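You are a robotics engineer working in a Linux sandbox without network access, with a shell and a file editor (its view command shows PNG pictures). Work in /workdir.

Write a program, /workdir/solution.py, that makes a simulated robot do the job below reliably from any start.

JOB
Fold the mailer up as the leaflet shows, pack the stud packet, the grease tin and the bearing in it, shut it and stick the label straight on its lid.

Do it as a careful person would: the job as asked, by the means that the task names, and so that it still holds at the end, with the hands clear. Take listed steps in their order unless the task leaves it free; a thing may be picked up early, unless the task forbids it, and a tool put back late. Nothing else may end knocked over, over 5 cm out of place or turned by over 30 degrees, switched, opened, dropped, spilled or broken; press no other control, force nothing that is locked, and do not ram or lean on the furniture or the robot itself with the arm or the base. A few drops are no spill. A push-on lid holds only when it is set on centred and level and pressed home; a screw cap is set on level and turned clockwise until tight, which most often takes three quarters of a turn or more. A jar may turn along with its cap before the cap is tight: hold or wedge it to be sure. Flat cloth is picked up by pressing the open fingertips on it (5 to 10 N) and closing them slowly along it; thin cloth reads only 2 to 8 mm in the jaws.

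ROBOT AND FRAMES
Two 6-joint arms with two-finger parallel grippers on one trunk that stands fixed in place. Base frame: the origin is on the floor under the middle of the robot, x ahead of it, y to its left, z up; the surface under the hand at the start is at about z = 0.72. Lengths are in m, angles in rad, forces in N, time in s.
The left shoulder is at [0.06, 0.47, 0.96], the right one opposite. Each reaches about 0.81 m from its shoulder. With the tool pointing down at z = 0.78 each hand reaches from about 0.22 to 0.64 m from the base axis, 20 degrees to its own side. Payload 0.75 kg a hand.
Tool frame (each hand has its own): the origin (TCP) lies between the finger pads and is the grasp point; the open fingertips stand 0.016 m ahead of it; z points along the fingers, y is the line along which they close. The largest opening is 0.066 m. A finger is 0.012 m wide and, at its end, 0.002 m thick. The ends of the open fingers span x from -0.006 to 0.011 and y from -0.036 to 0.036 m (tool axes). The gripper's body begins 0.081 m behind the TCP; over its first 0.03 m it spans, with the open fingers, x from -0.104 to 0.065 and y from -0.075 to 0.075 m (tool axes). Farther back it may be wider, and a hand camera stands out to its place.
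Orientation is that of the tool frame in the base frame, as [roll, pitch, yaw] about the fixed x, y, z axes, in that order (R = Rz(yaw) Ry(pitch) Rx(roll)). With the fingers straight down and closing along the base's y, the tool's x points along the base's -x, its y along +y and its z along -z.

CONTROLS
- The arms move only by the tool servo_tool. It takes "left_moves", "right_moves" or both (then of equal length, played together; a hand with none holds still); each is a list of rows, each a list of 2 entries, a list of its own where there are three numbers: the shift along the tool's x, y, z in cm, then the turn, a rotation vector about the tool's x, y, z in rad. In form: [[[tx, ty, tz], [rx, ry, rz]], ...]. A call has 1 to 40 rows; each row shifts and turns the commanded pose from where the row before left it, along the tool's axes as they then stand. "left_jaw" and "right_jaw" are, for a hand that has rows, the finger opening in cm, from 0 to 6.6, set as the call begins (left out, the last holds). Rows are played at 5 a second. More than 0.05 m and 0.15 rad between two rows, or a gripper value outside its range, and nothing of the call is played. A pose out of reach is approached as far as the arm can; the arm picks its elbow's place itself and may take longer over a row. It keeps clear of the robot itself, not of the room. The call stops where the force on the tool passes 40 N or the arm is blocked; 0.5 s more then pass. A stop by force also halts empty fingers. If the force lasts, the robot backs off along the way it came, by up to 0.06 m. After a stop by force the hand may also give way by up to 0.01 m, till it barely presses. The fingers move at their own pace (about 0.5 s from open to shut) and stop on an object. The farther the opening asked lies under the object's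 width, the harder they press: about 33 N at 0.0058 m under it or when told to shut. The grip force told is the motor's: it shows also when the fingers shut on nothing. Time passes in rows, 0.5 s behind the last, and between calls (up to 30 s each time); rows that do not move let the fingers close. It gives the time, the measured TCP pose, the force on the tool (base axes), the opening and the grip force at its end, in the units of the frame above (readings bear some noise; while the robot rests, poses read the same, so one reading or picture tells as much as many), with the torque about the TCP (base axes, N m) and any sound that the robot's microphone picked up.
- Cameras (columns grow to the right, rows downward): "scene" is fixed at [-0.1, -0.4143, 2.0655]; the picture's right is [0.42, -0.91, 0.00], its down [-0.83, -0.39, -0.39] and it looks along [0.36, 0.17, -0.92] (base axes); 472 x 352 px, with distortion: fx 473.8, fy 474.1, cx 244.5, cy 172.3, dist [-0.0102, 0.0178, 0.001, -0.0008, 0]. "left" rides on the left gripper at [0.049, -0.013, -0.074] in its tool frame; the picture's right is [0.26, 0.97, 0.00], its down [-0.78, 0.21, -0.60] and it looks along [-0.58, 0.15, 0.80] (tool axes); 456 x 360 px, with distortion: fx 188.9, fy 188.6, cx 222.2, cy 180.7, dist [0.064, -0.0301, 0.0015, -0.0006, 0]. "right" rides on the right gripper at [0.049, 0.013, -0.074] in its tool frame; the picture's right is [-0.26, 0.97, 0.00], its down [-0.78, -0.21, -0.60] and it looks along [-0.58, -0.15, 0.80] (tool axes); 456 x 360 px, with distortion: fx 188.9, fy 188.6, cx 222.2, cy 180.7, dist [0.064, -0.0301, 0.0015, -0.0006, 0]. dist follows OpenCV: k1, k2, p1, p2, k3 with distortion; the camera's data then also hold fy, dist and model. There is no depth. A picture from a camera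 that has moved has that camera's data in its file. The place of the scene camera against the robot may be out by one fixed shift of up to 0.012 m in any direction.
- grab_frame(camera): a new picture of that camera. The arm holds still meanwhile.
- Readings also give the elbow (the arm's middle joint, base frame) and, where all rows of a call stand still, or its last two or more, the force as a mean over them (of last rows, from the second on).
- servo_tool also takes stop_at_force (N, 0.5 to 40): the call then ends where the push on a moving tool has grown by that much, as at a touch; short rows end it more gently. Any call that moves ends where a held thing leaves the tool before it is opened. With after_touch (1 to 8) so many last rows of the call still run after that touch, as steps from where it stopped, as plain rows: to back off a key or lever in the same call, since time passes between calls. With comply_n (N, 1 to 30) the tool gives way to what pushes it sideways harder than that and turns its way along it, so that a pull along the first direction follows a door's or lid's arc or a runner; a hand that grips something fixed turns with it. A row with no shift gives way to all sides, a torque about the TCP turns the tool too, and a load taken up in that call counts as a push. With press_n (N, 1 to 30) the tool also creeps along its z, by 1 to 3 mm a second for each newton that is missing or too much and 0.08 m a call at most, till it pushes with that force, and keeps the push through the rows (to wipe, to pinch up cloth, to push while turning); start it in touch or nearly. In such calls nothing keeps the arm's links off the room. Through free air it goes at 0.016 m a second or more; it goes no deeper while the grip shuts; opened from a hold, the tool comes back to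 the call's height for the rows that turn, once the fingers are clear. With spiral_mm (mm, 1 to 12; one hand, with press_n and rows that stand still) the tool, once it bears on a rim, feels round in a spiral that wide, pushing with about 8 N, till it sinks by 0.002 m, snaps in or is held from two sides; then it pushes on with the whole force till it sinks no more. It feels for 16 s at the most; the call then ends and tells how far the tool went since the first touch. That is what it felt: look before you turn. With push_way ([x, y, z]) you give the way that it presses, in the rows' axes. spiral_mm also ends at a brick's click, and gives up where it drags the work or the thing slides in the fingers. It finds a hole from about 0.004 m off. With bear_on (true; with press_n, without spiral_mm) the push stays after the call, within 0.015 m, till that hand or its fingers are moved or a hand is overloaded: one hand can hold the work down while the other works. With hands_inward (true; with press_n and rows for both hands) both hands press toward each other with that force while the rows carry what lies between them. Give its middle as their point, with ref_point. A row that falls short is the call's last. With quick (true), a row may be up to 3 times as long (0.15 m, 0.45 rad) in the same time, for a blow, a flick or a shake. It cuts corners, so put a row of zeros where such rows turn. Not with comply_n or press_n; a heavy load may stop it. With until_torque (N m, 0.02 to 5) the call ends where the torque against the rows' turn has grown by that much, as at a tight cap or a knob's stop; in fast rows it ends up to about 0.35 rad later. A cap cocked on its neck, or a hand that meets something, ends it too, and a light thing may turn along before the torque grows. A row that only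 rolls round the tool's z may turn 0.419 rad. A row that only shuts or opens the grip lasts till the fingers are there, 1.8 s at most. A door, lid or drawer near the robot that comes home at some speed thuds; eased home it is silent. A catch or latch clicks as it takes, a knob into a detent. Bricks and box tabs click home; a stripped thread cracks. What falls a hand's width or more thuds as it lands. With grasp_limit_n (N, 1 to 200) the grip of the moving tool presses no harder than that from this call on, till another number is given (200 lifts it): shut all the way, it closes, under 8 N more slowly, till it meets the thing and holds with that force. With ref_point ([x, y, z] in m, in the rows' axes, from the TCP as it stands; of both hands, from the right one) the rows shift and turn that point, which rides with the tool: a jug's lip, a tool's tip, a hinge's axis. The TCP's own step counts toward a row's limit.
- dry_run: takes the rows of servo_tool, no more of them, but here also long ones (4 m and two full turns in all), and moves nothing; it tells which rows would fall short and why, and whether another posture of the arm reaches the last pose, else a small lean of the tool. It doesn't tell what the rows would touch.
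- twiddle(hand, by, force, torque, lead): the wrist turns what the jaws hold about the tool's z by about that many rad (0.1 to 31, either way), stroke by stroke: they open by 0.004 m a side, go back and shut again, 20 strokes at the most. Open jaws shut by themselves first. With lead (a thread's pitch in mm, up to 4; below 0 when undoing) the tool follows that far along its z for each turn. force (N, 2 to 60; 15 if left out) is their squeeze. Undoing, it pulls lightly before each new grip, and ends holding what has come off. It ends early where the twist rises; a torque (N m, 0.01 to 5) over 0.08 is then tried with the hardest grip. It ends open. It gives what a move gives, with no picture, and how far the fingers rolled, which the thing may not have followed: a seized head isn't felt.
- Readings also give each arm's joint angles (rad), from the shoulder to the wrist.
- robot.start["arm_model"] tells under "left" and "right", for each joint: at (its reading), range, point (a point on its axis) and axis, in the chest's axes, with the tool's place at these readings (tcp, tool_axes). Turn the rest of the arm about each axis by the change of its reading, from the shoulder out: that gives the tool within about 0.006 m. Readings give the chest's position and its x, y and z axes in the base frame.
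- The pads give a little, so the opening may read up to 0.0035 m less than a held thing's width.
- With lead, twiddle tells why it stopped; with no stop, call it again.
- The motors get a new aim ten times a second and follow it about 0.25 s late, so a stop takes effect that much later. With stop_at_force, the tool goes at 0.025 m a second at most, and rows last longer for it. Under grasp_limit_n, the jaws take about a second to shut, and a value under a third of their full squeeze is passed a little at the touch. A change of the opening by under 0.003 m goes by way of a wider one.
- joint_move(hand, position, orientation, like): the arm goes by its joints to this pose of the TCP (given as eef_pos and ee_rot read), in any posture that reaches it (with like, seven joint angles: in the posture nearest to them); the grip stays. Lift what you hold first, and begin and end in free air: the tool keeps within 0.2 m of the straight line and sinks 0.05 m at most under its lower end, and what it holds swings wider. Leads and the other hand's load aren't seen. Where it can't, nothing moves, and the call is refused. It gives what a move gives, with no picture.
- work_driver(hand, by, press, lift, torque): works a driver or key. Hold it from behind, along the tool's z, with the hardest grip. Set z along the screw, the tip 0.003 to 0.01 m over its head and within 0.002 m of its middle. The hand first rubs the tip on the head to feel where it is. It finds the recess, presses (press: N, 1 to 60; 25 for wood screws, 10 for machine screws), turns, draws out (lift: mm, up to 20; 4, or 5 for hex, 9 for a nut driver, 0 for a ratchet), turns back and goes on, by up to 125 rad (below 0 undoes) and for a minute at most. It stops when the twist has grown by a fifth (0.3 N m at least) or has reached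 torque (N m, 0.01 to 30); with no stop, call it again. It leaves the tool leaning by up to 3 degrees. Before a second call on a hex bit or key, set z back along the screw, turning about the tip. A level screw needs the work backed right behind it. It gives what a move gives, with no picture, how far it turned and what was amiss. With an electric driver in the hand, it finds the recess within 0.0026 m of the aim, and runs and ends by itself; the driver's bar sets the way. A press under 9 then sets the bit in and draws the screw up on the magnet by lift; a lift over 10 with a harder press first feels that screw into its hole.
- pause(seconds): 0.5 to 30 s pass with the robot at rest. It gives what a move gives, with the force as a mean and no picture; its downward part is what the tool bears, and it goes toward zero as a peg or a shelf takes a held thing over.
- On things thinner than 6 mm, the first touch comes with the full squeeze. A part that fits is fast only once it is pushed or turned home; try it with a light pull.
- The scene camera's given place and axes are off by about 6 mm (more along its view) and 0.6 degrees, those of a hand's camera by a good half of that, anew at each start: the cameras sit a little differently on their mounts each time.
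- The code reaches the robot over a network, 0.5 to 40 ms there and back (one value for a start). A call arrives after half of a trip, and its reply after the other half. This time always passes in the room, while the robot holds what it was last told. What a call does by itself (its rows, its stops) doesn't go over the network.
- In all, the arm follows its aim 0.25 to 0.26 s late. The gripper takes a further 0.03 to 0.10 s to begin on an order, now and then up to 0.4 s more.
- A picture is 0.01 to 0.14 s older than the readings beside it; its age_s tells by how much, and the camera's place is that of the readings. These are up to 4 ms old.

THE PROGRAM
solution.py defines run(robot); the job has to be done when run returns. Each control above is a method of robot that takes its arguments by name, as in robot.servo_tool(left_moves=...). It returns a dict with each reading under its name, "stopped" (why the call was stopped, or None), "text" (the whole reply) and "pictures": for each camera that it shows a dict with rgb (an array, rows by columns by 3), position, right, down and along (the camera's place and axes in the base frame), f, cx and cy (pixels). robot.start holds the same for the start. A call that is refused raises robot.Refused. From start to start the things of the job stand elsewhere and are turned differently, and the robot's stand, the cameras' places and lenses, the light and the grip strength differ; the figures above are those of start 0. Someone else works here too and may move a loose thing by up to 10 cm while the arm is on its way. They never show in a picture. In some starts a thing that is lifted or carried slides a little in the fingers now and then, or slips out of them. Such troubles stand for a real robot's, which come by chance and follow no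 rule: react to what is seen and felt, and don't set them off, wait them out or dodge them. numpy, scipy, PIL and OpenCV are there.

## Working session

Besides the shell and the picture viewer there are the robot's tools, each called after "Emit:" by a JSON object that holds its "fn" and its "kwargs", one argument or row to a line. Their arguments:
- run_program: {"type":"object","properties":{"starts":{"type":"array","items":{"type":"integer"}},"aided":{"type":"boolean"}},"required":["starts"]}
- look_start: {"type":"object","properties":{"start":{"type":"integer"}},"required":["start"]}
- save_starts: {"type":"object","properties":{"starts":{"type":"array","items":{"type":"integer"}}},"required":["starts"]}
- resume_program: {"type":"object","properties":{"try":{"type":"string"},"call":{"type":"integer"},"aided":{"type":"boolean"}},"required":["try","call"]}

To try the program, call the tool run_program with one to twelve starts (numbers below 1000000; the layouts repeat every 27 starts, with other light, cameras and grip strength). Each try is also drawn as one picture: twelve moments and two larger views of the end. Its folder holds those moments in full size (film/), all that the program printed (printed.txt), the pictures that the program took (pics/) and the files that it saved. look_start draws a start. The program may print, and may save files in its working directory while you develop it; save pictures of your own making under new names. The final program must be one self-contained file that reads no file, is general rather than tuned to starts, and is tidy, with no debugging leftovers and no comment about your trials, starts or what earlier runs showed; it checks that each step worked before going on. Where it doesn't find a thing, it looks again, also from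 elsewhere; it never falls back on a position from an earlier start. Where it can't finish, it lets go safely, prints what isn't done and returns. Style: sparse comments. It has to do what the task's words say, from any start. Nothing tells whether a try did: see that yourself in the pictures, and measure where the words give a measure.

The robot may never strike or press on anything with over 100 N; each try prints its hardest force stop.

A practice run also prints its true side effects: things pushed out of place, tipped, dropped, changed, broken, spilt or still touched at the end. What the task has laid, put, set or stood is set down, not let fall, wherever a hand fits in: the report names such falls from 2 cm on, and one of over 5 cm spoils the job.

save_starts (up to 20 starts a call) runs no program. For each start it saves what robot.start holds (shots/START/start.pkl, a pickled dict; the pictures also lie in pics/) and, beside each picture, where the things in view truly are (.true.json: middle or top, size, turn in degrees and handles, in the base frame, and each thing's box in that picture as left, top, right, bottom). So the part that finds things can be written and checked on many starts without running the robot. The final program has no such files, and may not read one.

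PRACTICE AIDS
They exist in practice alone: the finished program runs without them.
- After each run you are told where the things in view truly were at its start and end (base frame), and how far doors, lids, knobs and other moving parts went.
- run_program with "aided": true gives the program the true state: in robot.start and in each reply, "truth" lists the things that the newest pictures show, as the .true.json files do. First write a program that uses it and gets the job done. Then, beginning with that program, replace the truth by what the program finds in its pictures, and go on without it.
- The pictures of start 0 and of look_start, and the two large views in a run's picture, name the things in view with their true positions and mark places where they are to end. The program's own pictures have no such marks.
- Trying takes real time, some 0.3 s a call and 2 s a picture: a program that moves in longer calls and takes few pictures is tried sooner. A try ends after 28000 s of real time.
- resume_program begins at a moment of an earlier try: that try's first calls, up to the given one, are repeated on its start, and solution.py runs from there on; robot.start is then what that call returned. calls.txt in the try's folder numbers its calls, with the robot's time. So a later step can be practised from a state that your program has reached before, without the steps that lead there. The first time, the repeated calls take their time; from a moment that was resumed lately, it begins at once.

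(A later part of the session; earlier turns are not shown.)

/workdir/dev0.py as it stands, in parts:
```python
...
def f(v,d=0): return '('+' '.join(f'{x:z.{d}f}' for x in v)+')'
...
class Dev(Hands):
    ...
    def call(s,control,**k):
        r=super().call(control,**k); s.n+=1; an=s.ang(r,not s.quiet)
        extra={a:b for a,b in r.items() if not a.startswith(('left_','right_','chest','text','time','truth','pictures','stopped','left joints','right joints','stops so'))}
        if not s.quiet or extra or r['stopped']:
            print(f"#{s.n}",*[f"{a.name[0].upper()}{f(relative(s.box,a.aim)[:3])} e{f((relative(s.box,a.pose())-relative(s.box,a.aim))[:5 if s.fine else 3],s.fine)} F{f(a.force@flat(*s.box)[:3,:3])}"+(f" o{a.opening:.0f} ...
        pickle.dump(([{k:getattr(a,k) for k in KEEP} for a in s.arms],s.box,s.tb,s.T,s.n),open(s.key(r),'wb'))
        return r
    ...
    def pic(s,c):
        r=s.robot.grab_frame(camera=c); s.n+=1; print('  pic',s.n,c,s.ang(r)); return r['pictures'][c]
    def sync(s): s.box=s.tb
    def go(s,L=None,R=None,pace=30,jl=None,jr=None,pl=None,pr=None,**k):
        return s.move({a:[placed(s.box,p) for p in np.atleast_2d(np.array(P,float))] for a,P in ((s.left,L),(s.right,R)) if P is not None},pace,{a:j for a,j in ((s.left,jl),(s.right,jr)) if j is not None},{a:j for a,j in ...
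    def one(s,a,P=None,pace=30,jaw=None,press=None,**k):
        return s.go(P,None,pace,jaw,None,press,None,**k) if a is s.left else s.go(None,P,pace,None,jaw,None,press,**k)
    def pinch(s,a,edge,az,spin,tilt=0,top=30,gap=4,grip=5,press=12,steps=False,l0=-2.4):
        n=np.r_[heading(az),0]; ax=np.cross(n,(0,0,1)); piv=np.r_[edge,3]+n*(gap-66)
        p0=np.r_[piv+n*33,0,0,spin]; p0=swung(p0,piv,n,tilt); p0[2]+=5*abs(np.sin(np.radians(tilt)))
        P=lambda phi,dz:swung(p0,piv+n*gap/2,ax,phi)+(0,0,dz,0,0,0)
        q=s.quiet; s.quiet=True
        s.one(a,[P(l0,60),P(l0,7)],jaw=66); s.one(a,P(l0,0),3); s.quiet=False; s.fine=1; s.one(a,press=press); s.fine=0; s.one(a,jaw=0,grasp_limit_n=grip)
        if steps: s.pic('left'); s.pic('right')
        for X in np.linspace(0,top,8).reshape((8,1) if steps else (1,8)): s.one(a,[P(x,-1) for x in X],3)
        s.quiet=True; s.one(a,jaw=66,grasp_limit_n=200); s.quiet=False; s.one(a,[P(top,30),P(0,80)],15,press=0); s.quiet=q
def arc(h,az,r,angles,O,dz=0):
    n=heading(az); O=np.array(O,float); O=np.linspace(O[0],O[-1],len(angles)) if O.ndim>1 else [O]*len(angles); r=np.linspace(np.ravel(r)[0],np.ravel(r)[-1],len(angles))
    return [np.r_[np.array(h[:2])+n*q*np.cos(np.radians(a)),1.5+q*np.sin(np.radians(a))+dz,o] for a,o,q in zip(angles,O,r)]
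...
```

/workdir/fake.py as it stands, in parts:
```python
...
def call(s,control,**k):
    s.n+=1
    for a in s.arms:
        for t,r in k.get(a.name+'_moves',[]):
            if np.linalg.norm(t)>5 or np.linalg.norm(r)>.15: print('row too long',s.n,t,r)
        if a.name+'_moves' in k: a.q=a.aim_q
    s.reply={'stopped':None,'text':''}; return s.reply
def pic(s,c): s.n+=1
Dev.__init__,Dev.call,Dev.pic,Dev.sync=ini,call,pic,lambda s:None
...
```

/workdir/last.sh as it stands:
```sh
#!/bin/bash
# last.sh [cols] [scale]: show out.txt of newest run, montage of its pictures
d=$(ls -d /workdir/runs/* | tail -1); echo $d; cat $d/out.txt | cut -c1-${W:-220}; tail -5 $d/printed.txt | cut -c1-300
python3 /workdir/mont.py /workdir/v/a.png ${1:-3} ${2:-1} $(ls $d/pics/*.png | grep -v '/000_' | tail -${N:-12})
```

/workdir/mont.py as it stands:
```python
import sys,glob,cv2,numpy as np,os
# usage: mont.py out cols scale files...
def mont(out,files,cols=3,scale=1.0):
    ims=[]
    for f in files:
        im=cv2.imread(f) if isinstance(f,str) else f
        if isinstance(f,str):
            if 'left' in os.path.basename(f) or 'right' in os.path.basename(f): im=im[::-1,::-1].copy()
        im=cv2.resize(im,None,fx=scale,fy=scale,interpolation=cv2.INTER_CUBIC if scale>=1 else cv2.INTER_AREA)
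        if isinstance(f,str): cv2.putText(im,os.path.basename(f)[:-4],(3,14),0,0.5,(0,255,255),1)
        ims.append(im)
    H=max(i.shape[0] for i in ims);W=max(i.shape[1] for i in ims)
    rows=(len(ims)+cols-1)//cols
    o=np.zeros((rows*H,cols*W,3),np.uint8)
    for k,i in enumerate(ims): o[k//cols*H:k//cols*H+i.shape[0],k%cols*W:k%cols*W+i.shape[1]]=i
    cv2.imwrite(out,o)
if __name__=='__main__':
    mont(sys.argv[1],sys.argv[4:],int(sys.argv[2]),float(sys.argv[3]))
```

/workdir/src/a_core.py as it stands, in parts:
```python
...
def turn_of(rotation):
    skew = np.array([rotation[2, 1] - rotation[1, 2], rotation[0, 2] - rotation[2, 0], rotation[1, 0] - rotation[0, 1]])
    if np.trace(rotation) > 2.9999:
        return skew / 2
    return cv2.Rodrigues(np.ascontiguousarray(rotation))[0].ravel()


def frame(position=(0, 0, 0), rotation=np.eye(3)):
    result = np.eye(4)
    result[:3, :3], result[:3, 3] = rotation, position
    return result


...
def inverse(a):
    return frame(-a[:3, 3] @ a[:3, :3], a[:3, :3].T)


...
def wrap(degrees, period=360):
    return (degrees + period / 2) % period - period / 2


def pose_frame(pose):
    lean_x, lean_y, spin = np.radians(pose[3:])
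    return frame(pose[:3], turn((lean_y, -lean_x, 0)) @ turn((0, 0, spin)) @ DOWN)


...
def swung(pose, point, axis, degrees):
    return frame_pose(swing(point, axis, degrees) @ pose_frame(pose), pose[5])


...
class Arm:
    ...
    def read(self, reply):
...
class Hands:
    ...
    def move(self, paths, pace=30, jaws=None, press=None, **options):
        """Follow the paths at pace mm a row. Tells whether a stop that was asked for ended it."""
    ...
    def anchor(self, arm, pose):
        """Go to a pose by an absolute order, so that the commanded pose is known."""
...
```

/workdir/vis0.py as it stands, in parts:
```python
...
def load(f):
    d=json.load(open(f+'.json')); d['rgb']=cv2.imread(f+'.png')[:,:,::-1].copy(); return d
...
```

Emit:
{"fn": "resume_program", "kwargs": {
  "try": "016_start2",
  "call": 25,
  "aided": true
}}

```text
start 2: the program ran to its end; ended at 67 s after 17 calls; force stops 0; side effects: kit box is still touched; picture: runs/018_start2/film.png
truly, at the start (base frame, m): mailer middle [0.304, -0.015, 0.721], turned -96.0 degrees; stud packet middle [0.252, 0.296, 0.728], turned -146.0 degrees; mailer inside top [0.308, -0.015, 0.723], turned -96.0 degrees; grease tin middle [0.475, 0.259, 0.728], turned -122.0 degrees; bearing middle [0.42, 0.137, 0.728], turned 145.0 degrees; label middle [0.411, -0.496, 0.795], turned -84.0 degrees; mailer right back ear middle [0.373, -0.131, 0.721], turned to 0.0 degrees (shut 90.0, open 0.0); mailer right lid wing middle [0.455, -0.131, 0.721], turned to 0.0 degrees (shut 90.0, open 0.0); mailer right wall top middle [0.288, -0.167, 0.721], turned to -0.0 degrees (shut 90.0, open 0.0); mailer right inner wall middle [0.284, -0.2, 0.721], turned to -0.0 degrees (shut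 90.0, open 0.0); mailer right outer wall middle [0.291, -0.133, 0.721], turned to -0.0 degrees (shut 90.0, open 0.0); mailer back wall middle [0.386, -0.024, 0.721], turned to -0.0 degrees (shut 90.0, open 0.0); mailer left inner wall middle [0.324, 0.17, 0.721], turned to -0.0 degrees (shut 90.0, open 0.0); mailer lid middle [0.466, -0.032, 0.721], turned to -0.0 degrees (shut 90.0, open 0.0); mailer left wall top middle [0.321, 0.137, 0.721], turned to -0.0 degrees (shut 90.0, open 0.0); mailer right front ear middle [0.213, -0.113, 0.721], turned to -0.0 degrees (shut 90.0, open 0.0)
truly, at the end (base frame, m): mailer middle [0.367, 0.001, 0.721], turned -93.0 degrees; stud packet middle [0.252, 0.296, 0.728], turned -146.0 degrees; mailer inside top [0.371, 0.0, 0.723], turned -93.0 degrees; grease tin middle [0.475, 0.259, 0.728], turned -122.0 degrees; bearing middle [0.571, 0.23, 0.728], turned 145.0 degrees; label middle [0.411, -0.496, 0.795], turned -84.0 degrees; mailer front wall middle [0.285, 0.005, 0.725], turned to 6.1 degrees (shut 90.0, open 0.0); mailer left front ear middle [0.292, 0.112, 0.725], turned to 0.2 degrees (shut 90.0, open 0.0); mailer right front ear middle [0.281, -0.102, 0.725], turned to 0.0 degrees (shut 90.0, open 0.0); mailer left outer wall middle [0.373, 0.12, 0.722], turned to 0.2 degrees (shut 90.0, open 0.0); mailer left wall top middle [0.375, 0.153, 0.722], turned to 0.1 degrees (shut 90.0, open 0.0); mailer right outer wall middle [0.36, -0.118, 0.722], turned to 0.0 degrees (shut 90.0, open 0.0); mailer left inner wall middle [0.377, 0.186, 0.722], turned to 0.0 degrees (shut 90.0, open 0.0); mailer right wall top middle [0.359, -0.152, 0.722], turned to -0.0 degrees (shut 90.0, open 0.0); mailer back wall middle [0.449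, -0.004, 0.722], turned to 0.0 degrees (shut 90.0, open 0.0); mailer right back ear middle [0.441, -0.111, 0.722], turned to 0.2 degrees (shut 90.0, open 0.0)
truly, parts that move: mailer right back ear turns from 90 (shut) to 0 (open) degrees: 0 at the start, 0 to 0.2 on the way, 0.2 at the end; mailer right lid wing turns from 90 (shut) to 0 (open) degrees: 0 at the start, 0 to 0 on the way, 0 at the end; mailer right wall top turns from 90 (shut) to 0 (open) degrees: -0 at the start, -0 to -0 on the way, -0 at the end; mailer right inner wall turns from 90 (shut) to 0 (open) degrees: -0 at the start, -0 to -0 on the way, 0 at the end; mailer right outer wall turns from 90 (shut) to 0 (open) degrees: -0 at the start, -0 to 0.2 on the way, 0 at the end; mailer back wall turns from 90 (shut) to 0 (open) degrees: -0 at the start, -0 to -0 on the way, 0 at the end; mailer left inner wall turns from 90 (shut) to 0 (open) degrees: -0 at the start, -0 to -0 on the way, 0 at the end; mailer lid turns from 90 (shut) to 0 (open) degrees: -0 at the start, -0 to -0 on the way, -0 at the end
```

```bash
cd /workdir && N=2 ./last.sh 2 1.6
```

```text
/workdir/runs/018_start2
resumed at 25
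#26 L(-110 -95 45) e(0 1 -1) F(-1 -2 2) R(0 -50 100) e(1 0 -2) F(-1 -1 -3)   
  pic 27 left 
#30 R(30 -81 2) e(-0.8 0.5 -1.8 -0.1 0.1) F(1 -1 19)   
#31 R(30 -81 2) e(-1 -1 -2) F(-1 -1 21) o62   
  pic 32 left 
  pic 33 right 
#34 R(30 -81 2) e(-1 -1 -1) F(2 -2 20) o62 fw=2  
#35 R(30 -81 4) e(-1 -1 -1) F(1 -1 20) o62 fw=7  
#36 R(30 -81 6) e(-1 -1 -1) F(2 -3 18) o62 fw=10  
#37 R(30 -80 9) e(-1 -1 -1) F(2 -3 19) o62 fw=14  
#38 R(30 -80 11) e(-1 -1 -1) F(1 -3 20) o62 fw=18  
#39 R(30 -79 13) e(-1 -1 -1) F(3 -4 21) o61 fw=23  
#40 R(30 -78 15) e(-1 -1 -1) F(3 -4 20) o61 fw=26 lfe=-3  
#41 R(30 -77 17) e(0 3 -4) F(-1 -1 16) o46 M(0 -3 0) fw=6 lfe=-0  
#42 R(30 -77 17) e(-3 0 1) F(-2 -1 5) M(-2 2 0)  {'right hand out of reach, approached as far as the arm can': "row 1 (row 1: the arm can't take that pose from this posture; short by 0.0 m and 0.07 rad)"}
EXC Failed('a hand fell short of its aim') [('run', 56), ('run', 7), ('pinch', 49), ('one', 40), ('go', 38), ('move', 241)]
```

View /workdir/v/a.png

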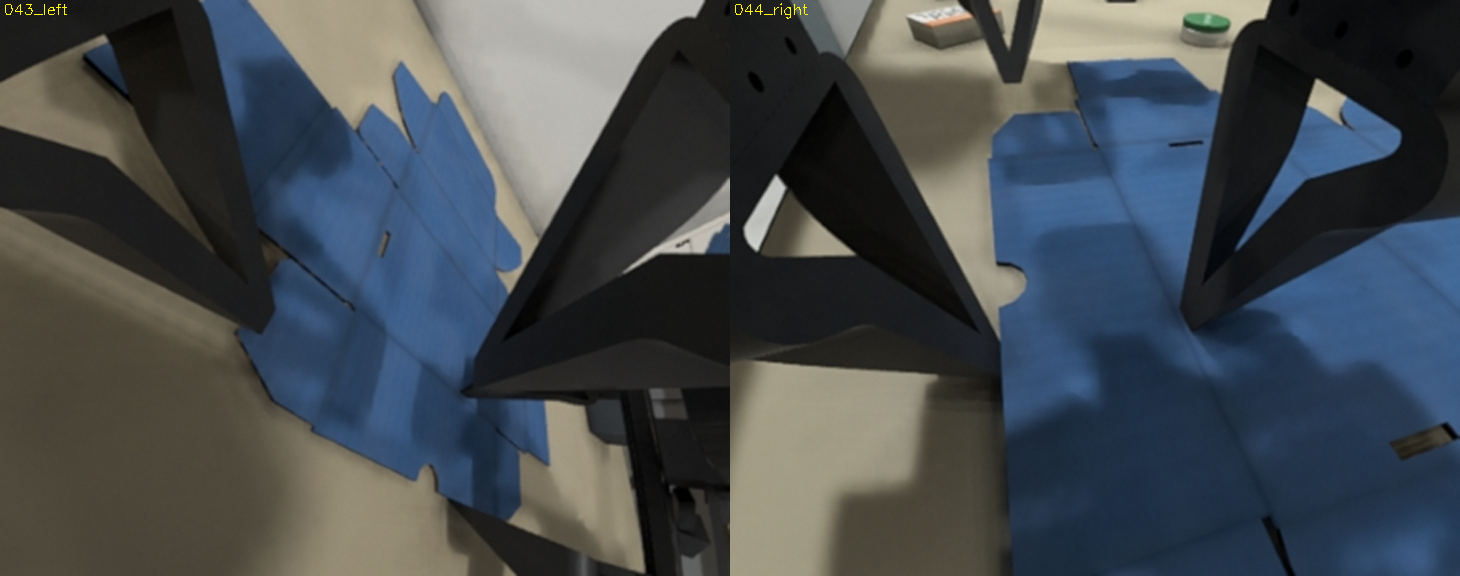

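```bash
cd /workdir
python3 - <<'E'
s=open('dev0.py').read()
s=s.replace("        if steps: s.pic('left'); s.pic('right')\n","")
open('dev0.py','w').write(s)
E
cat > seq.py <<'E'
from dev0 import *
U,V,Z=np.eye(3)
def mir(P):
    P=np.atleast_2d(np.array(P,float)); return P*(-1,1,1,-1,1,-1)+(0,0,0,0,0,180)
def low(pose,opening):
    pose=np.array(pose,float); y=pose_frame(pose)[:3,1]; y=y*np.sign(y[2]); pose[:3]+=y*opening/2; return pose
def up(p,dz): return np.array(p,float)+(0,0,dz,0,0,0)
def drag(g,a,at,to):
    g.quiet=True; g.one(a,[up(at,70),up(at,9)],jaw=66); g.one(a,at,4); g.one(a,press=10)
    g.box=np.array(to,float); g.one(a,at,10); g.quiet=False; g.one(a,up(at,70),15,press=0); g.sync()
def hold(g,a,at,press=12):
    g.quiet=True; g.one(a,[up(at,70),up(at,9)],jaw=0); g.one(a,at,4); g.quiet=False; g.one(a,press=press)
def prep(g):
    L,R=g.arms
    g.anchor(L,(300,250,200,0,0,0)); g.anchor(R,(300,-300,200,0,0,0)); g.quiet=True
    for n,to in (('bearing',(590,280)),('grease tin',(530,320))):
        p=np.array(g.T[n]['centre'][:2])*1000
        g.move({L:[(*p,60,0,0,0),(*p,5,0,0,0)]},20,{L:66}); g.move({},jaws={L:0})
        g.move({L:[(*p,50,0,0,0),(*to,50,0,0,0),(*to,6,0,0,0)]},20); g.move({},jaws={L:66}); g.move({L:[(*to,60,0,0,0)]})
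    g.move({L:(380,330,150,0,0,0)}); g.pic('scene')
    drag(g,R,(80,0,3,0,0,180),(358,78,-90)); g.go(R=(300,-12,120,-45,0,90))
    g.pinch(L,(-30,-111.5),-90,0,gap=2.5,grip=11,press=20,tilt=15,top=35); g.sync()
    g.pinch(L,(-128,168),180,90,grip=8,press=15,tilt=18,top=32); g.sync()
def back(g):
    L,R=g.arms
    hold(g,R,(70,-12,4,-45,0,90)); g.sync()
    def G(w,t): return swung(swung(np.array([110,170,1.5,-90,0,90]),np.array([77,0,1.5]),-V,w),np.array([0,51.5,1.5]),U,t)
    def path(T):
        P=[]
        for t in T:
            p=G(40-70*t/170,t); p[5]=P[-1][5]+wrap(p[5]-P[-1][5]) if P else p[5]; P.append(p)
        return P
    P=path(np.arange(0,171,5))
    g.go(mir([low((134,170,60,-50,0,90),24),low((134,170,10,-50,0,90),24)]),jl=24)
    g.go(mir([low((134,170,3.5,-50,0,90),24),low((120,170,3.5,-50,0,90),24),P[0]]),pace=5)
    g.go(jl=0,grasp_limit_n=12); g.pic('scene')
    for a,b in ((0,3),(3,6),(6,12),(12,18),(18,24),(24,29)): g.go(mir(P[a+1:b+1]))
    g.pic('scene')
    g.go(R=[(72,-12,12,-45,0,90),(190,-12,20,-45,0,90)],pr=0,pace=15)
    g.go(mir(P[30:])); g.pic('right')
    g.go(mir(P[:16:-1])); g.go(jl=40,grasp_limit_n=200); g.go(mir(P[17]+(40,0,0,0,0,0))); g.pic('scene'); g.call('pause',seconds=.5)
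E
cat > solution.py <<'E'
import sys; sys.path.insert(0,'/workdir')
from seq import *
@guarded
def run(robot):
    g=Dev(robot,2); prep(g); back(g)
E
python3 fake.py 2; python3 -c "
import pickle;print(pickle.load(open('shots/2/start.pkl','rb'))['arm_model']['left']['range'])"
```

```text
EXC Failed("the left hand can't reach [526. 177.  63. -18.  -2.  -0.]") [('run', 55), ('run', 5), ('prep', 23), ('pinch', 46), ('one', 40), ('go', 38), ('move', 224), ('plan', 216)]
dry ok
[[-3.05433, 3.05433], [-1.81514, 1.22173], [0.0, 0.0], [0.03491, 3.10669], [-3.05433, 3.05433], [-1.8326, 2.19911], [-3.05433, 3.05433]]
```

```bash
cd /workdir && sed -i 's/tilt=18,top=32/tilt=-20,top=32/' seq.py && sed -i "s/        if a.name+'_moves' in k: a.q=a.aim_q/        if a.name+'_moves' in k:\n            a.q=a.aim_q\n            if os.environ.get('Q'): print(s.n,a.name,f(a.aim),f(np.degrees(a.q)))/" fake.py && python3 - <<'E'
s=open('fake.py').read()
s=s.replace("def pic(s,c)","""row=Arm.row_to
def row_to(a,q):
    if np.abs(q-a.aim_q).max()>.35: print('joint jump',a.name,f(a.aim),f(np.degrees(q)),f(np.degrees(q-a.aim_q)))
    return row(a,q)
Arm.row_to=row_to
def pic(s,c)""")
open('fake.py','w').write(s)
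E
Q=1 python3 fake.py 2 | tail -16
```

```text
31 left (526 177 3 20 -2 0) (36 47 82 -19 35 54)
32 left (526 171 20 21 31 -6) (46 65 49 -39 79 57)
33 left (526 171 20 21 31 -6) (46 65 49 -39 79 57)
34 left (526 177 85 20 0 0) (37 39 80 -18 47 52)
35 right (346 8 13 0 45 0) (48 45 99 92 27 -35)
36 right (346 8 4 0 45 0) (48 47 98 93 27 -37)
37 right (346 8 4 0 45 0) (48 47 98 93 27 -37)
38 left (528 204 19 0 -50 0) (12 53 82 64 56 -28)
39 left (528 180 23 0 -50 0) (15 54 80 64 55 -25)
40 left (528 180 23 0 -50 0) (15 54 80 64 55 -25)
42 left (519 182 50 10 -57 -8) (14 47 94 82 52 -54)
43 left (504 184 74 17 -64 -18) (13 44 103 98 56 -82)
44 left (461 187 108 19 -80 -48) (12 44 114 109 74 -124)
45 left (408 188 120 5 -90 -87) (11 45 116 101 86 -157)
EXC Failed("the left hand can't reach [ 372.  188.  114.   -8.  -88. -115.]") [('run', 55), ('run', 5), ('back', 37), ('go', 38), ('move', 224), ('plan', 216)]
dry ok
```

```bash
cd /workdir && python3 - <<'E'
s=open('seq.py').read()
s=s.replace("[110,170,1.5,-90,0,90]","[110,176,1.5,-90,0,-90]").replace(",170,10,-50,0,90)",",176,10,-50,0,-90)").replace(",170,3.5,-50,0,90)",",176,3.5,-50,0,-90)").replace("low((134,170,60,-50,0,90),24),","(134,150,100,-50,0,90),(134,150,100,-50,0,-90),")
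open('seq.py','w').write(s)
E
Q=1 python3 fake.py 2 | tail -14
```

```text
39 left (534 180 23 0 -50 180) (15 54 80 64 55 155)
40 left (534 180 23 0 -50 180) (15 54 80 64 55 155)
42 left (525 182 51 10 -57 172) (14 47 93 82 52 126)
43 left (510 184 77 17 -64 162) (13 44 103 98 56 98)
44 left (464 187 114 19 -80 132) (12 43 113 109 74 56)
45 left (408 188 126 5 -90 93) (11 45 117 101 86 23)
46 left (352 188 112 -12 -84 52) (12 44 120 90 85 -8)
47 left (314 186 82 -15 -72 25) (15 40 126 87 74 -33)
49 right (346 -112 20 0 45 0) (35 36 119 98 35 -56)
50 left (290 184 39 -6 -60 6) (21 37 134 99 59 -63)
52 left (417 188 126 8 -89 100) (11 45 116 103 85 28)
53 left (417 188 126 8 -89 100) (11 45 116 103 85 28)
54 left (417 228 126 8 -89 100) (5 45 117 97 88 28)
dry ok
```

Emit:
{"fn": "run_program", "kwargs": {
  "starts": [2],
  "aided": true
}}

```text
start 2: the program ran to its end; ended at 11 s after 5 calls; force stops 1, the hardest at 40 N; side effects: kit bearing is still touched; picture: runs/019_start2/film.png
truly, at the start (base frame, m): mailer middle [0.304, -0.015, 0.721], turned -96.0 degrees; stud packet middle [0.252, 0.296, 0.728], turned -146.0 degrees; mailer inside top [0.308, -0.015, 0.723], turned -96.0 degrees; grease tin middle [0.475, 0.259, 0.728], turned -122.0 degrees; bearing middle [0.42, 0.137, 0.728], turned 145.0 degrees; label middle [0.411, -0.496, 0.795], turned -84.0 degrees; mailer right back ear middle [0.373, -0.131, 0.721], turned to 0.0 degrees (shut 90.0, open 0.0); mailer right lid wing middle [0.455, -0.131, 0.721], turned to 0.0 degrees (shut 90.0, open 0.0); mailer right wall top middle [0.288, -0.167, 0.721], turned to -0.0 degrees (shut 90.0, open 0.0); mailer right inner wall middle [0.284, -0.2, 0.721], turned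 to -0.0 degrees (shut 90.0, open 0.0); mailer right outer wall middle [0.291, -0.133, 0.721], turned to -0.0 degrees (shut 90.0, open 0.0); mailer back wall middle [0.386, -0.024, 0.721], turned to -0.0 degrees (shut 90.0, open 0.0); mailer left inner wall middle [0.324, 0.17, 0.721], turned to -0.0 degrees (shut 90.0, open 0.0); mailer lid middle [0.466, -0.032, 0.721], turned to -0.0 degrees (shut 90.0, open 0.0); mailer left wall top middle [0.321, 0.137, 0.721], turned to -0.0 degrees (shut 90.0, open 0.0); mailer right front ear middle [0.213, -0.113, 0.721], turned to -0.0 degrees (shut 90.0, open 0.0)
truly, at the end (base frame, m): mailer middle [0.304, -0.015, 0.721], turned -96.0 degrees; stud packet middle [0.252, 0.296, 0.728], turned -146.0 degrees; mailer inside top [0.308, -0.015, 0.723], turned -96.0 degrees; grease tin middle [0.475, 0.259, 0.728], turned -122.0 degrees; bearing middle [0.579, 0.272, 0.774], turned 145.0 degrees; label middle [0.411, -0.496, 0.795], turned -84.0 degrees; staking punch middle [0.443, 0.436, 0.757], turned -90.0 degrees; mailer right inner wall middle [0.284, -0.2, 0.721], turned to -0.0 degrees (shut 90.0, open 0.0); mailer left lid wing middle [0.476, 0.066, 0.721], turned to 0.0 degrees (shut 90.0, open 0.0); mailer right wall top middle [0.288, -0.167, 0.721], turned to -0.0 degrees (shut 90.0, open 0.0); staking punch middle [0.443, 0.482, 0.757], turned -90.0 degrees; mailer right outer wall middle [0.291, -0.133, 0.721], turned to -0.0 degrees (shut 90.0, open 0.0); mailer left back ear middle [0.396, 0.083, 0.721], turned to 0.0 degrees (shut 90.0, open 0.0); mailer right back ear middle [0.373, -0.131, 0.721], turned to 0.0 degrees (shut 90.0, open 0.0); mailer left inner wall middle [0.324, 0.17, 0.721], turned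 to -0.0 degrees (shut 90.0, open 0.0); staking punch middle [0.443, 0.528, 0.757], turned -90.0 degrees
truly, parts that move: mailer right back ear turns from 90 (shut) to 0 (open) degrees: 0 at the start, 0 to 0 on the way, 0 at the end; mailer right lid wing turns from 90 (shut) to 0 (open) degrees: 0 at the start, 0 to 0 on the way, 0 at the end; mailer right wall top turns from 90 (shut) to 0 (open) degrees: -0 at the start, -0 to -0 on the way, -0 at the end; mailer right inner wall turns from 90 (shut) to 0 (open) degrees: -0 at the start, -0 to -0 on the way, -0 at the end; mailer right outer wall turns from 90 (shut) to 0 (open) degrees: -0 at the start, -0 to -0 on the way, -0 at the end; mailer back wall turns from 90 (shut) to 0 (open) degrees: -0 at the start, -0 to -0 on the way, -0 at the end; mailer left inner wall turns from 90 (shut) to 0 (open) degrees: -0 at the start, -0 to -0 on the way, -0 at the end; mailer lid turns from 90 (shut) to 0 (open) degrees: -0 at the start, -0 to -0 on the way, -0 at the end
```

```bash
cd /workdir && N=4 ./last.sh 2 1.3
```

```text
/workdir/runs/019_start2
#1   
#2   
#5 L(-323 254 6) e(11 -10 45) F(0 -4 3) o41  stopped in row 17 (left hand): the force on the tool passed its limit at 40 N (the readings are from after the stop); the commanded pose is now the measured one 
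EXC Failed('stopped in row 17 (left hand): the force on the tool passed its limit at 40 N (the readings are from after the stop); the commanded pose is now the measured one') [('run', 55), ('run', 5), ('prep', 19), ('movTraceback (most recent call last):
  File "/workdir/mont.py", line 18, in <module>
    mont(sys.argv[1],sys.argv[4:],int(sys.argv[2]),float(sys.argv[3]))
    ~~~~^^^^^^^^^^^^^^^^^^^^^^^^^^^^^^^^^^^^^^^^^^^^^^^^^^^^^^^^^^^^^^
  File "/workdir/mont.py", line 12, in mont
    H=max(i.shape[0] for i in ims);W=max(i.shape[1] for i in ims)
ValueError: max() iterable argument is empty
```

```bash
cd /workdir && sed -i "s/(590,280)/(565,290)/; s/(530,320)/(520,335)/; s/(\*to,50,0,0,0),(\*to,6,0,0,0)/(*to,50,0,0,90),(*to,6,0,0,90)/; s/(\*to,60,0,0,0)/(*to,60,0,0,90)/" seq.py && sed -i 's/^python3 .*/& 2>\/dev\/null/' last.sh && python3 fake.py 2
```

```text
dry ok
```

Emit:
{"fn": "run_program", "kwargs": {
  "starts": [2],
  "aided": true
}}

```text
start 2: the program ran to its end; ended at 121 s after 56 calls; force stops 0; side effects: none; picture: runs/020_start2/film.png
truly, at the start (base frame, m): mailer middle [0.304, -0.015, 0.721], turned -96.0 degrees; stud packet middle [0.252, 0.296, 0.728], turned -146.0 degrees; mailer inside top [0.308, -0.015, 0.723], turned -96.0 degrees; grease tin middle [0.475, 0.259, 0.728], turned -122.0 degrees; bearing middle [0.42, 0.137, 0.728], turned 145.0 degrees; label middle [0.411, -0.496, 0.795], turned -84.0 degrees; mailer right back ear middle [0.373, -0.131, 0.721], turned to 0.0 degrees (shut 90.0, open 0.0); mailer right lid wing middle [0.455, -0.131, 0.721], turned to 0.0 degrees (shut 90.0, open 0.0); mailer right wall top middle [0.288, -0.167, 0.721], turned to -0.0 degrees (shut 90.0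, open 0.0); mailer right inner wall middle [0.284, -0.2, 0.721], turned to -0.0 degrees (shut 90.0, open 0.0); mailer right outer wall middle [0.291, -0.133, 0.721], turned to -0.0 degrees (shut 90.0, open 0.0); mailer back wall middle [0.386, -0.024, 0.721], turned to -0.0 degrees (shut 90.0, open 0.0); mailer left inner wall middle [0.324, 0.17, 0.721], turned to -0.0 degrees (shut 90.0, open 0.0); mailer lid middle [0.466, -0.032, 0.721], turned to -0.0 degrees (shut 90.0, open 0.0); mailer left wall top middle [0.321, 0.137, 0.721], turned to -0.0 degrees (shut 90.0, open 0.0); mailer right front ear middle [0.213, -0.113, 0.721], turned to -0.0 degrees (shut 90.0, open 0.0)
truly, at the end (base frame, m): mailer middle [0.349, 0.065, 0.721], turned -89.0 degrees; stud packet middle [0.252, 0.296, 0.728], turned -146.0 degrees; mailer inside top [0.353, 0.065, 0.723], turned -89.0 degrees; grease tin middle [0.525, 0.334, 0.728], turned -32.0 degrees; bearing middle [0.575, 0.281, 0.728], turned -121.0 degrees; label middle [0.411, -0.496, 0.795], turned -84.0 degrees; mailer right inner wall middle [0.353, -0.12, 0.722], turned to 0.0 degrees (shut 90.0, open 0.0); mailer right wall top middle [0.352, -0.088, 0.721], turned to 0.0 degrees (shut 90.0, open 0.0); mailer left lid wing middle [0.424, 0.166, 0.828], turned to 2.6 degrees (shut 90.0, open 0.0); mailer right outer wall middle [0.351, -0.054, 0.721], turned to -0.0 degrees (shut 90.0, open 0.0); mailer left back ear middle [0.41, 0.174, 0.748], turned to -1.3 degrees (shut 90.0, open 0.0); mailer right front ear middle [0.272, -0.043, 0.729], turned to 0.0 degrees (shut 90.0, open 0.0); mailer right back ear middle [0.414, -0.041, 0.748], turned to -1.3 degrees (shut 90.0, open 0.0); mailer left wall top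 middle [0.347, 0.218, 0.722], turned to -0.0 degrees (shut 90.0, open 0.0); mailer left inner wall middle [0.346, 0.251, 0.722], turned to 0.0 degrees (shut 90.0, open 0.0); mailer left outer wall middle [0.348, 0.184, 0.722], turned to 0.3 degrees (shut 90.0, open 0.0)
truly, parts that move: mailer right back ear turns from 90 (shut) to 0 (open) degrees: 0 at the start, -4.1 to 0.1 on the way, -1.3 at the end; mailer right lid wing turns from 90 (shut) to 0 (open) degrees: 0 at the start, -84.1 to 0.1 on the way, -84.1 at the end; mailer right wall top turns from 90 (shut) to 0 (open) degrees: -0 at the start, -0 to -0 on the way, 0 at the end; mailer right inner wall turns from 90 (shut) to 0 (open) degrees: -0 at the start, -0 to -0 on the way, 0 at the end; mailer right outer wall turns from 90 (shut) to 0 (open) degrees: -0 at the start, -0 to 1.1 on the way, -0 at the end; mailer back wall turns from 90 (shut) to 0 (open) degrees: -0 at the start, -0 to 103.8 on the way, 103.8 at the end; mailer left inner wall turns from 90 (shut) to 0 (open) degrees: -0 at the start, -0 to -0 on the way, 0 at the end; mailer lid turns from 90 (shut) to 0 (open) degrees: -0 at the start, -0 to 17.9 on the way, 17.9 at the end
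```

```bash
cd /workdir && N=4 ./last.sh 2 1.3
```

```text
/workdir/runs/020_start2
#1   
#2   
  pic 14 scene 
#19 R(80 0 73) e(2 0 -4) F(-1 0 -3) M(11 -3 -2)  
#20 R(300 -12 120) e(0 1 0) F(-2 3 -2)   
#23 L(-30 -81 3) e(0.2 0.4 -0.8 0.1 -0.1) F(-3 -1 22)   
#24 L(-30 -81 3) e(0 0 -1) F(-5 -4 24)   
#25 L(-30 -75 21) e(1 -1 1) F(-1 -4 23) o61 fw=39  
#27 L(-30 -81 84) e(0 0 -1) F(3 2 -3) fw=14  
#30 L(-99 168 3) e(1.7 1.8 -0.4 -0.1 0.3) F(0 -1 16)   
#31 L(-99 168 3) e(-1 2 -1) F(-1 -2 20) o60   
#32 L(-93 168 20) e(-2 2 0) F(-3 0 16) o56 llw=39  
#34 L(-99 168 85) e(-1 0 -2) F(3 6 -2) llw=14  
#37 R(70 -12 4) e(0 0 -2) F(4 -2 12)   
#38 L(-126 176 19) e(1 0 1) F(0 -4 3) o24   
#39 L(-102 176 23) e(-3 1 -4) F(-2 2 -4) o24 llw=21  
#40 L(-102 176 23) e(0 2 -1) F(0 3 0) o2 llw=39  
  pic 41 scene 
#42 L(-104 167 51) e(-1 1 -5) F(0 6 -5) o2 bw=9 llw=34 l=6  
#43 L(-106 152 77) e(-3 2 -6) F(-1 5 -5) o2 M(-2 -2 2)t1 bw=19 llw=28 l=11  
#44 L(-109 106 114) e(-4 4 -3) F(0 1 1) o2 M(-2 -3 2) bw=48 llw=15  
#45 L(-110 50 126) e(-2 5 4) F(1 3 6) o2 M(-2 -3 2) bw=76 llw=3  
#46 L(-110 -6 112) e(0 7 10) F(0 3 6) o4 M(-2 -3 2) bw=97 llw=-2 rlw=-18  
#47 L(-108 -44 82) e(-2 5 5) F(-5 0 6) o9 M(-3 -4 3) bw=104 llw=4 rlw=-84  
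  pic 48 scene M(-3 -4 3)
#49 R(190 -12 20) e(0 1 -1) F(-2 2 -5) M(1 -1 3) llw=-0  
#50 L(-106 -68 39) e(1 4 2) F(-1 1 3) o8 M(3 3 1) lbe=-4 llw=-13 rbe=-4  
  pic 51 right M(3 3 1)
#52 L(-110 59 126) e(-1 4 1) F(0 0 -2) o2 M(2 -4 3) lbe=-1 llw=3 l=18 rbe=-1  
#53 L(-110 59 126) e(-1 4 1) F(0 1 -1) o40 M(2 -5 3)  
#54 L(-150 59 126) e(1 -1 -2) F(1 2 -3) o40 M(2 -5 3)  
  pic 55 scene M(2 -5 3)
#56 M(2 -5 3)  
```

View /workdir/v/a.png

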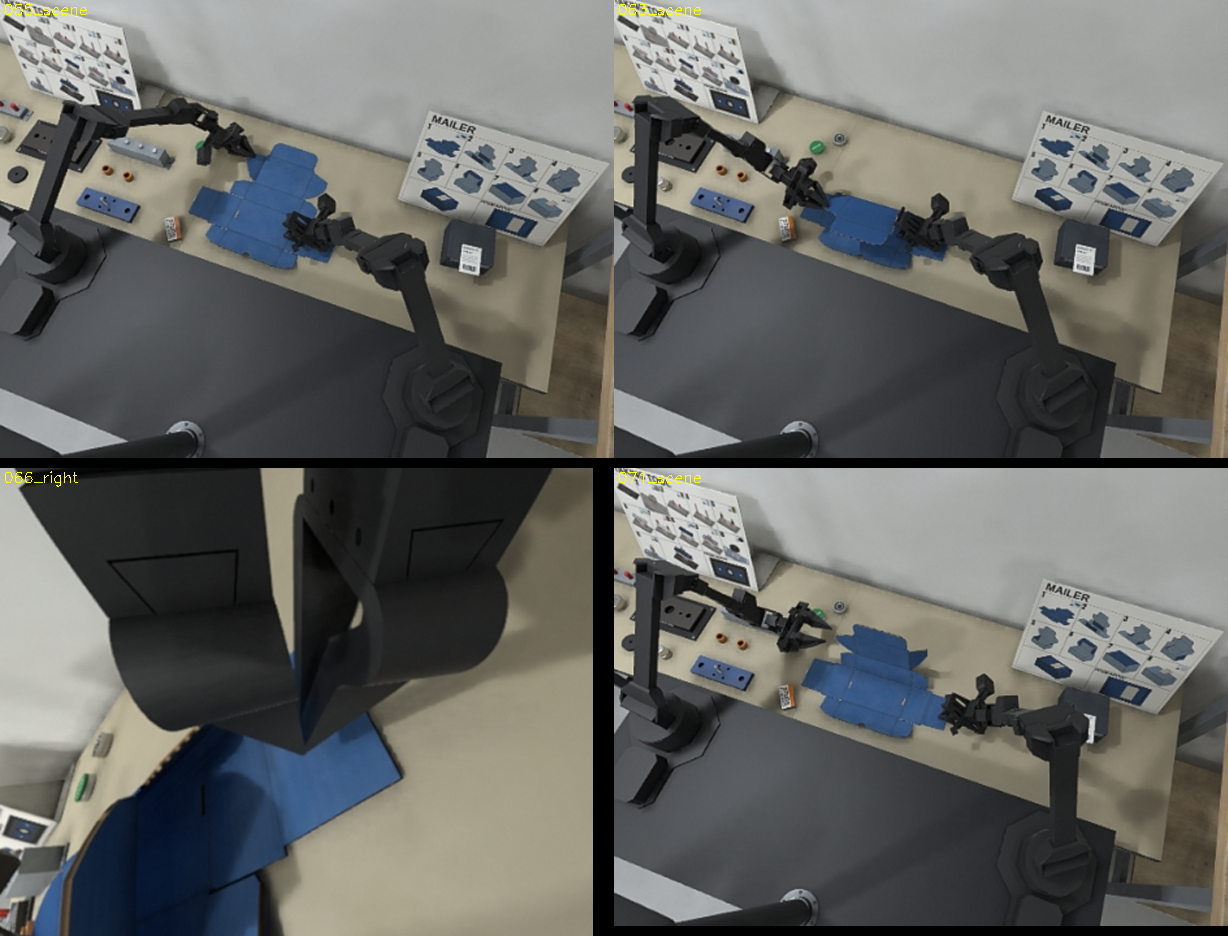

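```bash
cd /workdir
python3 - <<'E'
s=open('seq.py').read()
i=s.index("def back(g)")
s=s[:i]+'''def G(w,t): return swung(swung(np.array([110,176,1.5,-90,0,-90]),np.array([77,0,1.5]),-V,w),np.array([0,51.5,1.5]),U,t)
BP=[]
for t in np.arange(0,176,5):
    p=G(40-70*t/170,t); p[5]=BP[-1][5]+wrap(p[5]-BP[-1][5]) if BP else p[5]; BP.append(p)
def far(g,a):
    at=(185,0,4,-20,0,0) if a is g.right else mir((185,0,4,-20,0,0))[0]
    g.quiet=True; g.one(a,[up(at,40),up(at,9)],jaw=66); g.one(a,at,4); g.quiet=False; g.one(a,press=22)
def front1(g):
    L,R=g.arms
    hold(g,R,(65,5,4,-45,0,90),18); g.sync()
    g.go([(-20,-116,70,10,10,0),(20,-116,12,20,10,0)],jl=0); g.go((20,-116,5,20,10,0),pace=4); g.pic('scene')
    for a in ((8,15),(25,35),(45,55),(65,75)): g.go(arc((20,-51.5),-90,[np.interp(x,(8,15,45,75),(58,55,50,48)) for x in a],a,(20,10,0)),pace=6)
    g.go([(20,-125,45,20,10,0),(20,-125,90,20,0,0)],pace=15)
def back1(g):
    L,R=g.arms; P=BP; g.sync(); g.quiet=True
    g.go(mir([(134,150,100,-50,0,90),(134,150,100,-50,0,-90),low((134,176,10,-50,0,-90),24)]),jl=24)
    g.go(mir([low((134,176,3.5,-50,0,-90),24),low((120,176,3.5,-50,0,-90),24),P[0]]),pace=5); g.quiet=False
    g.go(jl=0,grasp_limit_n=12)
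    g.go(mir(P[1:20])); g.go(mir(P[18:7:-1]))
def back2(g):
    L,R=g.arms; P=BP
    g.go(R=[(70,5,15,-45,0,90),(150,0,40,-45,0,90)],pr=0,pace=15); far(g,R); g.sync()
    g.go(mir(P[9:25])); g.go(mir(P[25:30])); g.go(mir(P[30:])); g.call('pause',seconds=3)
    g.go(mir(P[:16:-1])); g.go(jl=40,grasp_limit_n=200); g.go(mir(P[17]+(50,0,0,0,0,0))); g.pic('scene'); g.call('pause',seconds=.5)
'''
open('seq.py','w').write(s)
E
cat > mk.sh <<'E'
#!/bin/bash
# mk.sh call 'code'
printf "import sys; sys.path.insert(0,'/workdir')\nfrom seq import *\n@guarded\ndef run(robot):\n    g=Dev(robot,2); L,R=g.arms\n    $2\n" > /workdir/solution.py
python3 /workdir/fake.py 2 $1
E
chmod +x mk.sh; ./mk.sh 34 'front1(g); back1(g); back2(g)'
```

```text
dry ok
```

Emit:
{"fn": "resume_program", "kwargs": {
  "try": "020_start2",
  "call": 34,
  "aided": true
}}

```text
start 2: the program ran to its end; ended at 85 s after 4 calls; force stops 0; side effects: kit box is still touched; picture: runs/021_start2/film.png
truly, at the start (base frame, m): mailer middle [0.304, -0.015, 0.721], turned -96.0 degrees; stud packet middle [0.252, 0.296, 0.728], turned -146.0 degrees; mailer inside top [0.308, -0.015, 0.723], turned -96.0 degrees; grease tin middle [0.475, 0.259, 0.728], turned -122.0 degrees; bearing middle [0.42, 0.137, 0.728], turned 145.0 degrees; label middle [0.411, -0.496, 0.795], turned -84.0 degrees; mailer right back ear middle [0.373, -0.131, 0.721], turned to 0.0 degrees (shut 90.0, open 0.0); mailer right lid wing middle [0.455, -0.131, 0.721], turned to 0.0 degrees (shut 90.0, open 0.0); mailer right wall top middle [0.288, -0.167, 0.721], turned to -0.0 degrees (shut 90.0, open 0.0); mailer right inner wall middle [0.284, -0.2, 0.721], turned to -0.0 degrees (shut 90.0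, open 0.0); mailer right outer wall middle [0.291, -0.133, 0.721], turned to -0.0 degrees (shut 90.0, open 0.0); mailer back wall middle [0.386, -0.024, 0.721], turned to -0.0 degrees (shut 90.0, open 0.0); mailer left inner wall middle [0.324, 0.17, 0.721], turned to -0.0 degrees (shut 90.0, open 0.0); mailer lid middle [0.466, -0.032, 0.721], turned to -0.0 degrees (shut 90.0, open 0.0); mailer left wall top middle [0.321, 0.137, 0.721], turned to -0.0 degrees (shut 90.0, open 0.0); mailer right front ear middle [0.213, -0.113, 0.721], turned to -0.0 degrees (shut 90.0, open 0.0)
truly, at the end (base frame, m): mailer middle [0.354, 0.067, 0.721], turned -92.0 degrees; stud packet middle [0.252, 0.296, 0.728], turned -146.0 degrees; mailer inside top [0.358, 0.067, 0.723], turned -92.0 degrees; grease tin middle [0.525, 0.334, 0.728], turned -32.0 degrees; bearing middle [0.571, 0.287, 0.728], turned -125.0 degrees; label middle [0.411, -0.496, 0.795], turned -84.0 degrees; mailer right outer wall middle [0.351, -0.052, 0.722], turned to 0.1 degrees (shut 90.0, open 0.0); mailer right wall top middle [0.35, -0.086, 0.722], turned to -0.0 degrees (shut 90.0, open 0.0); mailer right back ear middle [0.432, -0.043, 0.722], turned to 0.1 degrees (shut 90.0, open 0.0); mailer front wall middle [0.273, 0.069, 0.729], turned to 14.5 degrees (shut 90.0, open 0.0); mailer right front ear middle [0.272, -0.038, 0.729], turned to 0.0 degrees (shut 90.0, open 0.0); mailer back wall middle [0.436, 0.065, 0.722], turned to 0.0 degrees (shut 90.0, open 0.0); mailer right inner wall middle [0.349, -0.119, 0.722], turned to -0.0 degrees (shut 90.0, open 0.0); mailer right lid wing middle [0.514, -0.037, 0.722], turned to 0.1 degrees (shut 90.0, open 0.0); mailer lid middle [0.517,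 0.062, 0.722], turned to 0.0 degrees (shut 90.0, open 0.0); mailer left outer wall middle [0.358, 0.186, 0.722], turned to 0.0 degrees (shut 90.0, open 0.0)
truly, parts that move: mailer right back ear turns from 90 (shut) to 0 (open) degrees: 0 at the start, 0 to 0.1 on the way, 0.1 at the end; mailer right lid wing turns from 90 (shut) to 0 (open) degrees: 0 at the start, 0 to 0.1 on the way, 0.1 at the end; mailer right wall top turns from 90 (shut) to 0 (open) degrees: -0 at the start, -0 to -0 on the way, -0 at the end; mailer right inner wall turns from 90 (shut) to 0 (open) degrees: -0 at the start, -0 to -0 on the way, -0 at the end; mailer right outer wall turns from 90 (shut) to 0 (open) degrees: -0 at the start, -0 to 0.1 on the way, 0.1 at the end; mailer back wall turns from 90 (shut) to 0 (open) degrees: -0 at the start, -0 to -0 on the way, 0 at the end; mailer left inner wall turns from 90 (shut) to 0 (open) degrees: -0 at the start, -0 to -0 on the way, 0 at the end; mailer lid turns from 90 (shut) to 0 (open) degrees: -0 at the start, -0 to -0 on the way, 0 at the end
```

```bash
cd /workdir && N=4 ./last.sh 2 1.3
```

```text
/workdir/runs/021_start2
resumed at 34
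#37 R(65 5 4) e(0 1 -2) F(2 -1 18) fw=14 llw=14  
#38 L(20 -116 12) e(-40 1 57) F(4 2 -2)   {'left hand out of reach, approached as far as the arm can': "row 16 (row 16: the arm would meet the robot's body; short by 0.031 m and 0.035 rad)"}
EXC Failed('a hand fell short of its aim') [('run', 55), ('run', 6), ('front1', 34), ('go', 38), ('move', 241)]ls: cannot access '/workdir/runs/021_start2/pics/*.png': No such file or directory
```

```bash
cd /workdir && cat > solution.py <<'E'
import sys; sys.path.insert(0,'/workdir')
from seq import *
@guarded
def run(robot):
    g=Dev(robot,2); L,R=g.arms; g.quiet=True; out=[]
    g.anchor(L,(400,100,200,0,0,0)); g.anchor(R,(300,-400,200,0,0,0))
    for jaw in (66,0):
      g.move({},jaws={L:jaw})
      for z in (5,70):
        for sp in (0,-90,-180):
          row=[]
          for lx,ly in ((-20,0),(0,0),(15,0),(30,0),(0,-45),(0,-70)):
            c=L.command; rows=[]
            for x in [400]+list(np.arange(360,130,-6.)):
                T=pose_frame(np.array([x,100,z,lx,ly,sp],float))@frame(-TIP); s=inverse(c)@T; c=T
                rows.append([(s[:3,3]/10).tolist(),turn_of(s[:3,:3]).tolist()])
            r=robot.dry_run(left_moves=rows); out.append(r['text'])
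            if len(out)==1: print(r['text'][:600])
            m=re.search(r'rows? (\d+)',r['text']); row.append((360-6*(int(m[1])-2)) if m else None)
          print(jaw,z,sp,row)
E
```

```text
(no output)
```

Emit:
{"fn": "run_program", "kwargs": {
  "starts": [2],
  "aided": true
}}

```text
start 2: the program ran to its end; ended at 6 s after 76 calls; force stops 0; side effects: none; picture: runs/022_start2/film.png
truly, at the start (base frame, m): mailer middle [0.304, -0.015, 0.721], turned -96.0 degrees; stud packet middle [0.252, 0.296, 0.728], turned -146.0 degrees; mailer inside top [0.308, -0.015, 0.723], turned -96.0 degrees; grease tin middle [0.475, 0.259, 0.728], turned -122.0 degrees; bearing middle [0.42, 0.137, 0.728], turned 145.0 degrees; label middle [0.411, -0.496, 0.795], turned -84.0 degrees; mailer right back ear middle [0.373, -0.131, 0.721], turned to 0.0 degrees (shut 90.0, open 0.0); mailer right lid wing middle [0.455, -0.131, 0.721], turned to 0.0 degrees (shut 90.0, open 0.0); mailer right wall top middle [0.288, -0.167, 0.721], turned to -0.0 degrees (shut 90.0, open 0.0); mailer right inner wall middle [0.284, -0.2, 0.721], turned to -0.0 degrees (shut 90.0, open 0.0); mailer right outer wall middle [0.291, -0.133, 0.721], turned to -0.0 degrees (shut 90.0, open 0.0); mailer back wall middle [0.386, -0.024, 0.721], turned to -0.0 degrees (shut 90.0, open 0.0); mailer left inner wall middle [0.324, 0.17, 0.721], turned to -0.0 degrees (shut 90.0, open 0.0); mailer lid middle [0.466, -0.032, 0.721], turned to -0.0 degrees (shut 90.0, open 0.0); mailer left wall top middle [0.321, 0.137, 0.721], turned to -0.0 degrees (shut 90.0, open 0.0); mailer right front ear middle [0.213, -0.113, 0.721], turned to -0.0 degrees (shut 90.0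, open 0.0)
truly, at the end (base frame, m): mailer middle [0.304, -0.015, 0.721], turned -96.0 degrees; stud packet middle [0.252, 0.296, 0.728], turned -146.0 degrees; mailer inside top [0.308, -0.015, 0.723], turned -96.0 degrees; grease tin middle [0.475, 0.259, 0.728], turned -122.0 degrees; bearing middle [0.42, 0.137, 0.728], turned 145.0 degrees; label middle [0.411, -0.496, 0.795], turned -84.0 degrees; mailer left back ear middle [0.396, 0.083, 0.721], turned to 0.0 degrees (shut 90.0, open 0.0); mailer left lid wing middle [0.476, 0.066, 0.721], turned to 0.0 degrees (shut 90.0, open 0.0); mailer left outer wall middle [0.317, 0.103, 0.721], turned to -0.0 degrees (shut 90.0, open 0.0); mailer left wall top middle [0.321, 0.137, 0.721], turned to -0.0 degrees (shut 90.0, open 0.0); mailer left inner wall middle [0.324, 0.17, 0.721], turned to -0.0 degrees (shut 90.0, open 0.0); mailer back wall middle [0.386, -0.024, 0.721], turned to -0.0 degrees (shut 90.0, open 0.0); label feeder middle [0.457, -0.491, 0.757], turned -84.0 degrees; mailer lid middle [0.466, -0.032, 0.721], turned to -0.0 degrees (shut 90.0, open 0.0); mailer left front ear middle [0.236, 0.1, 0.721], turned to -0.0 degrees (shut 90.0, open 0.0); mailer tuck flap middle [0.542, -0.041, 0.721], turned to -0.0 degrees (shut 90.0, open 0.0)
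truly, parts that move: mailer right back ear turns from 90 (shut) to 0 (open) degrees: 0 at the start, 0 to 0 on the way, 0 at the end; mailer right lid wing turns from 90 (shut) to 0 (open) degrees: 0 at the start, 0 to 0 on the way, 0 at the end; mailer right wall top turns from 90 (shut) to 0 (open) degrees: -0 at the start, -0 to -0 on the way, -0 at the end; mailer right inner wall turns from 90 (shut) to 0 (open) degrees: -0 at the start, -0 to -0 on the way, -0 at the end; mailer right outer wall turns from 90 (shut) to 0 (open) degrees: -0 at the start, -0 to -0 on the way, -0 at the end; mailer back wall turns from 90 (shut) to 0 (open) degrees: -0 at the start, -0 to -0 on the way, -0 at the end; mailer left inner wall turns from 90 (shut) to 0 (open) degrees: -0 at the start, -0 to -0 on the way, -0 at the end; mailer lid turns from 90 (shut) to 0 (open) degrees: -0 at the start, -0 to -0 on the way, -0 at the end
```

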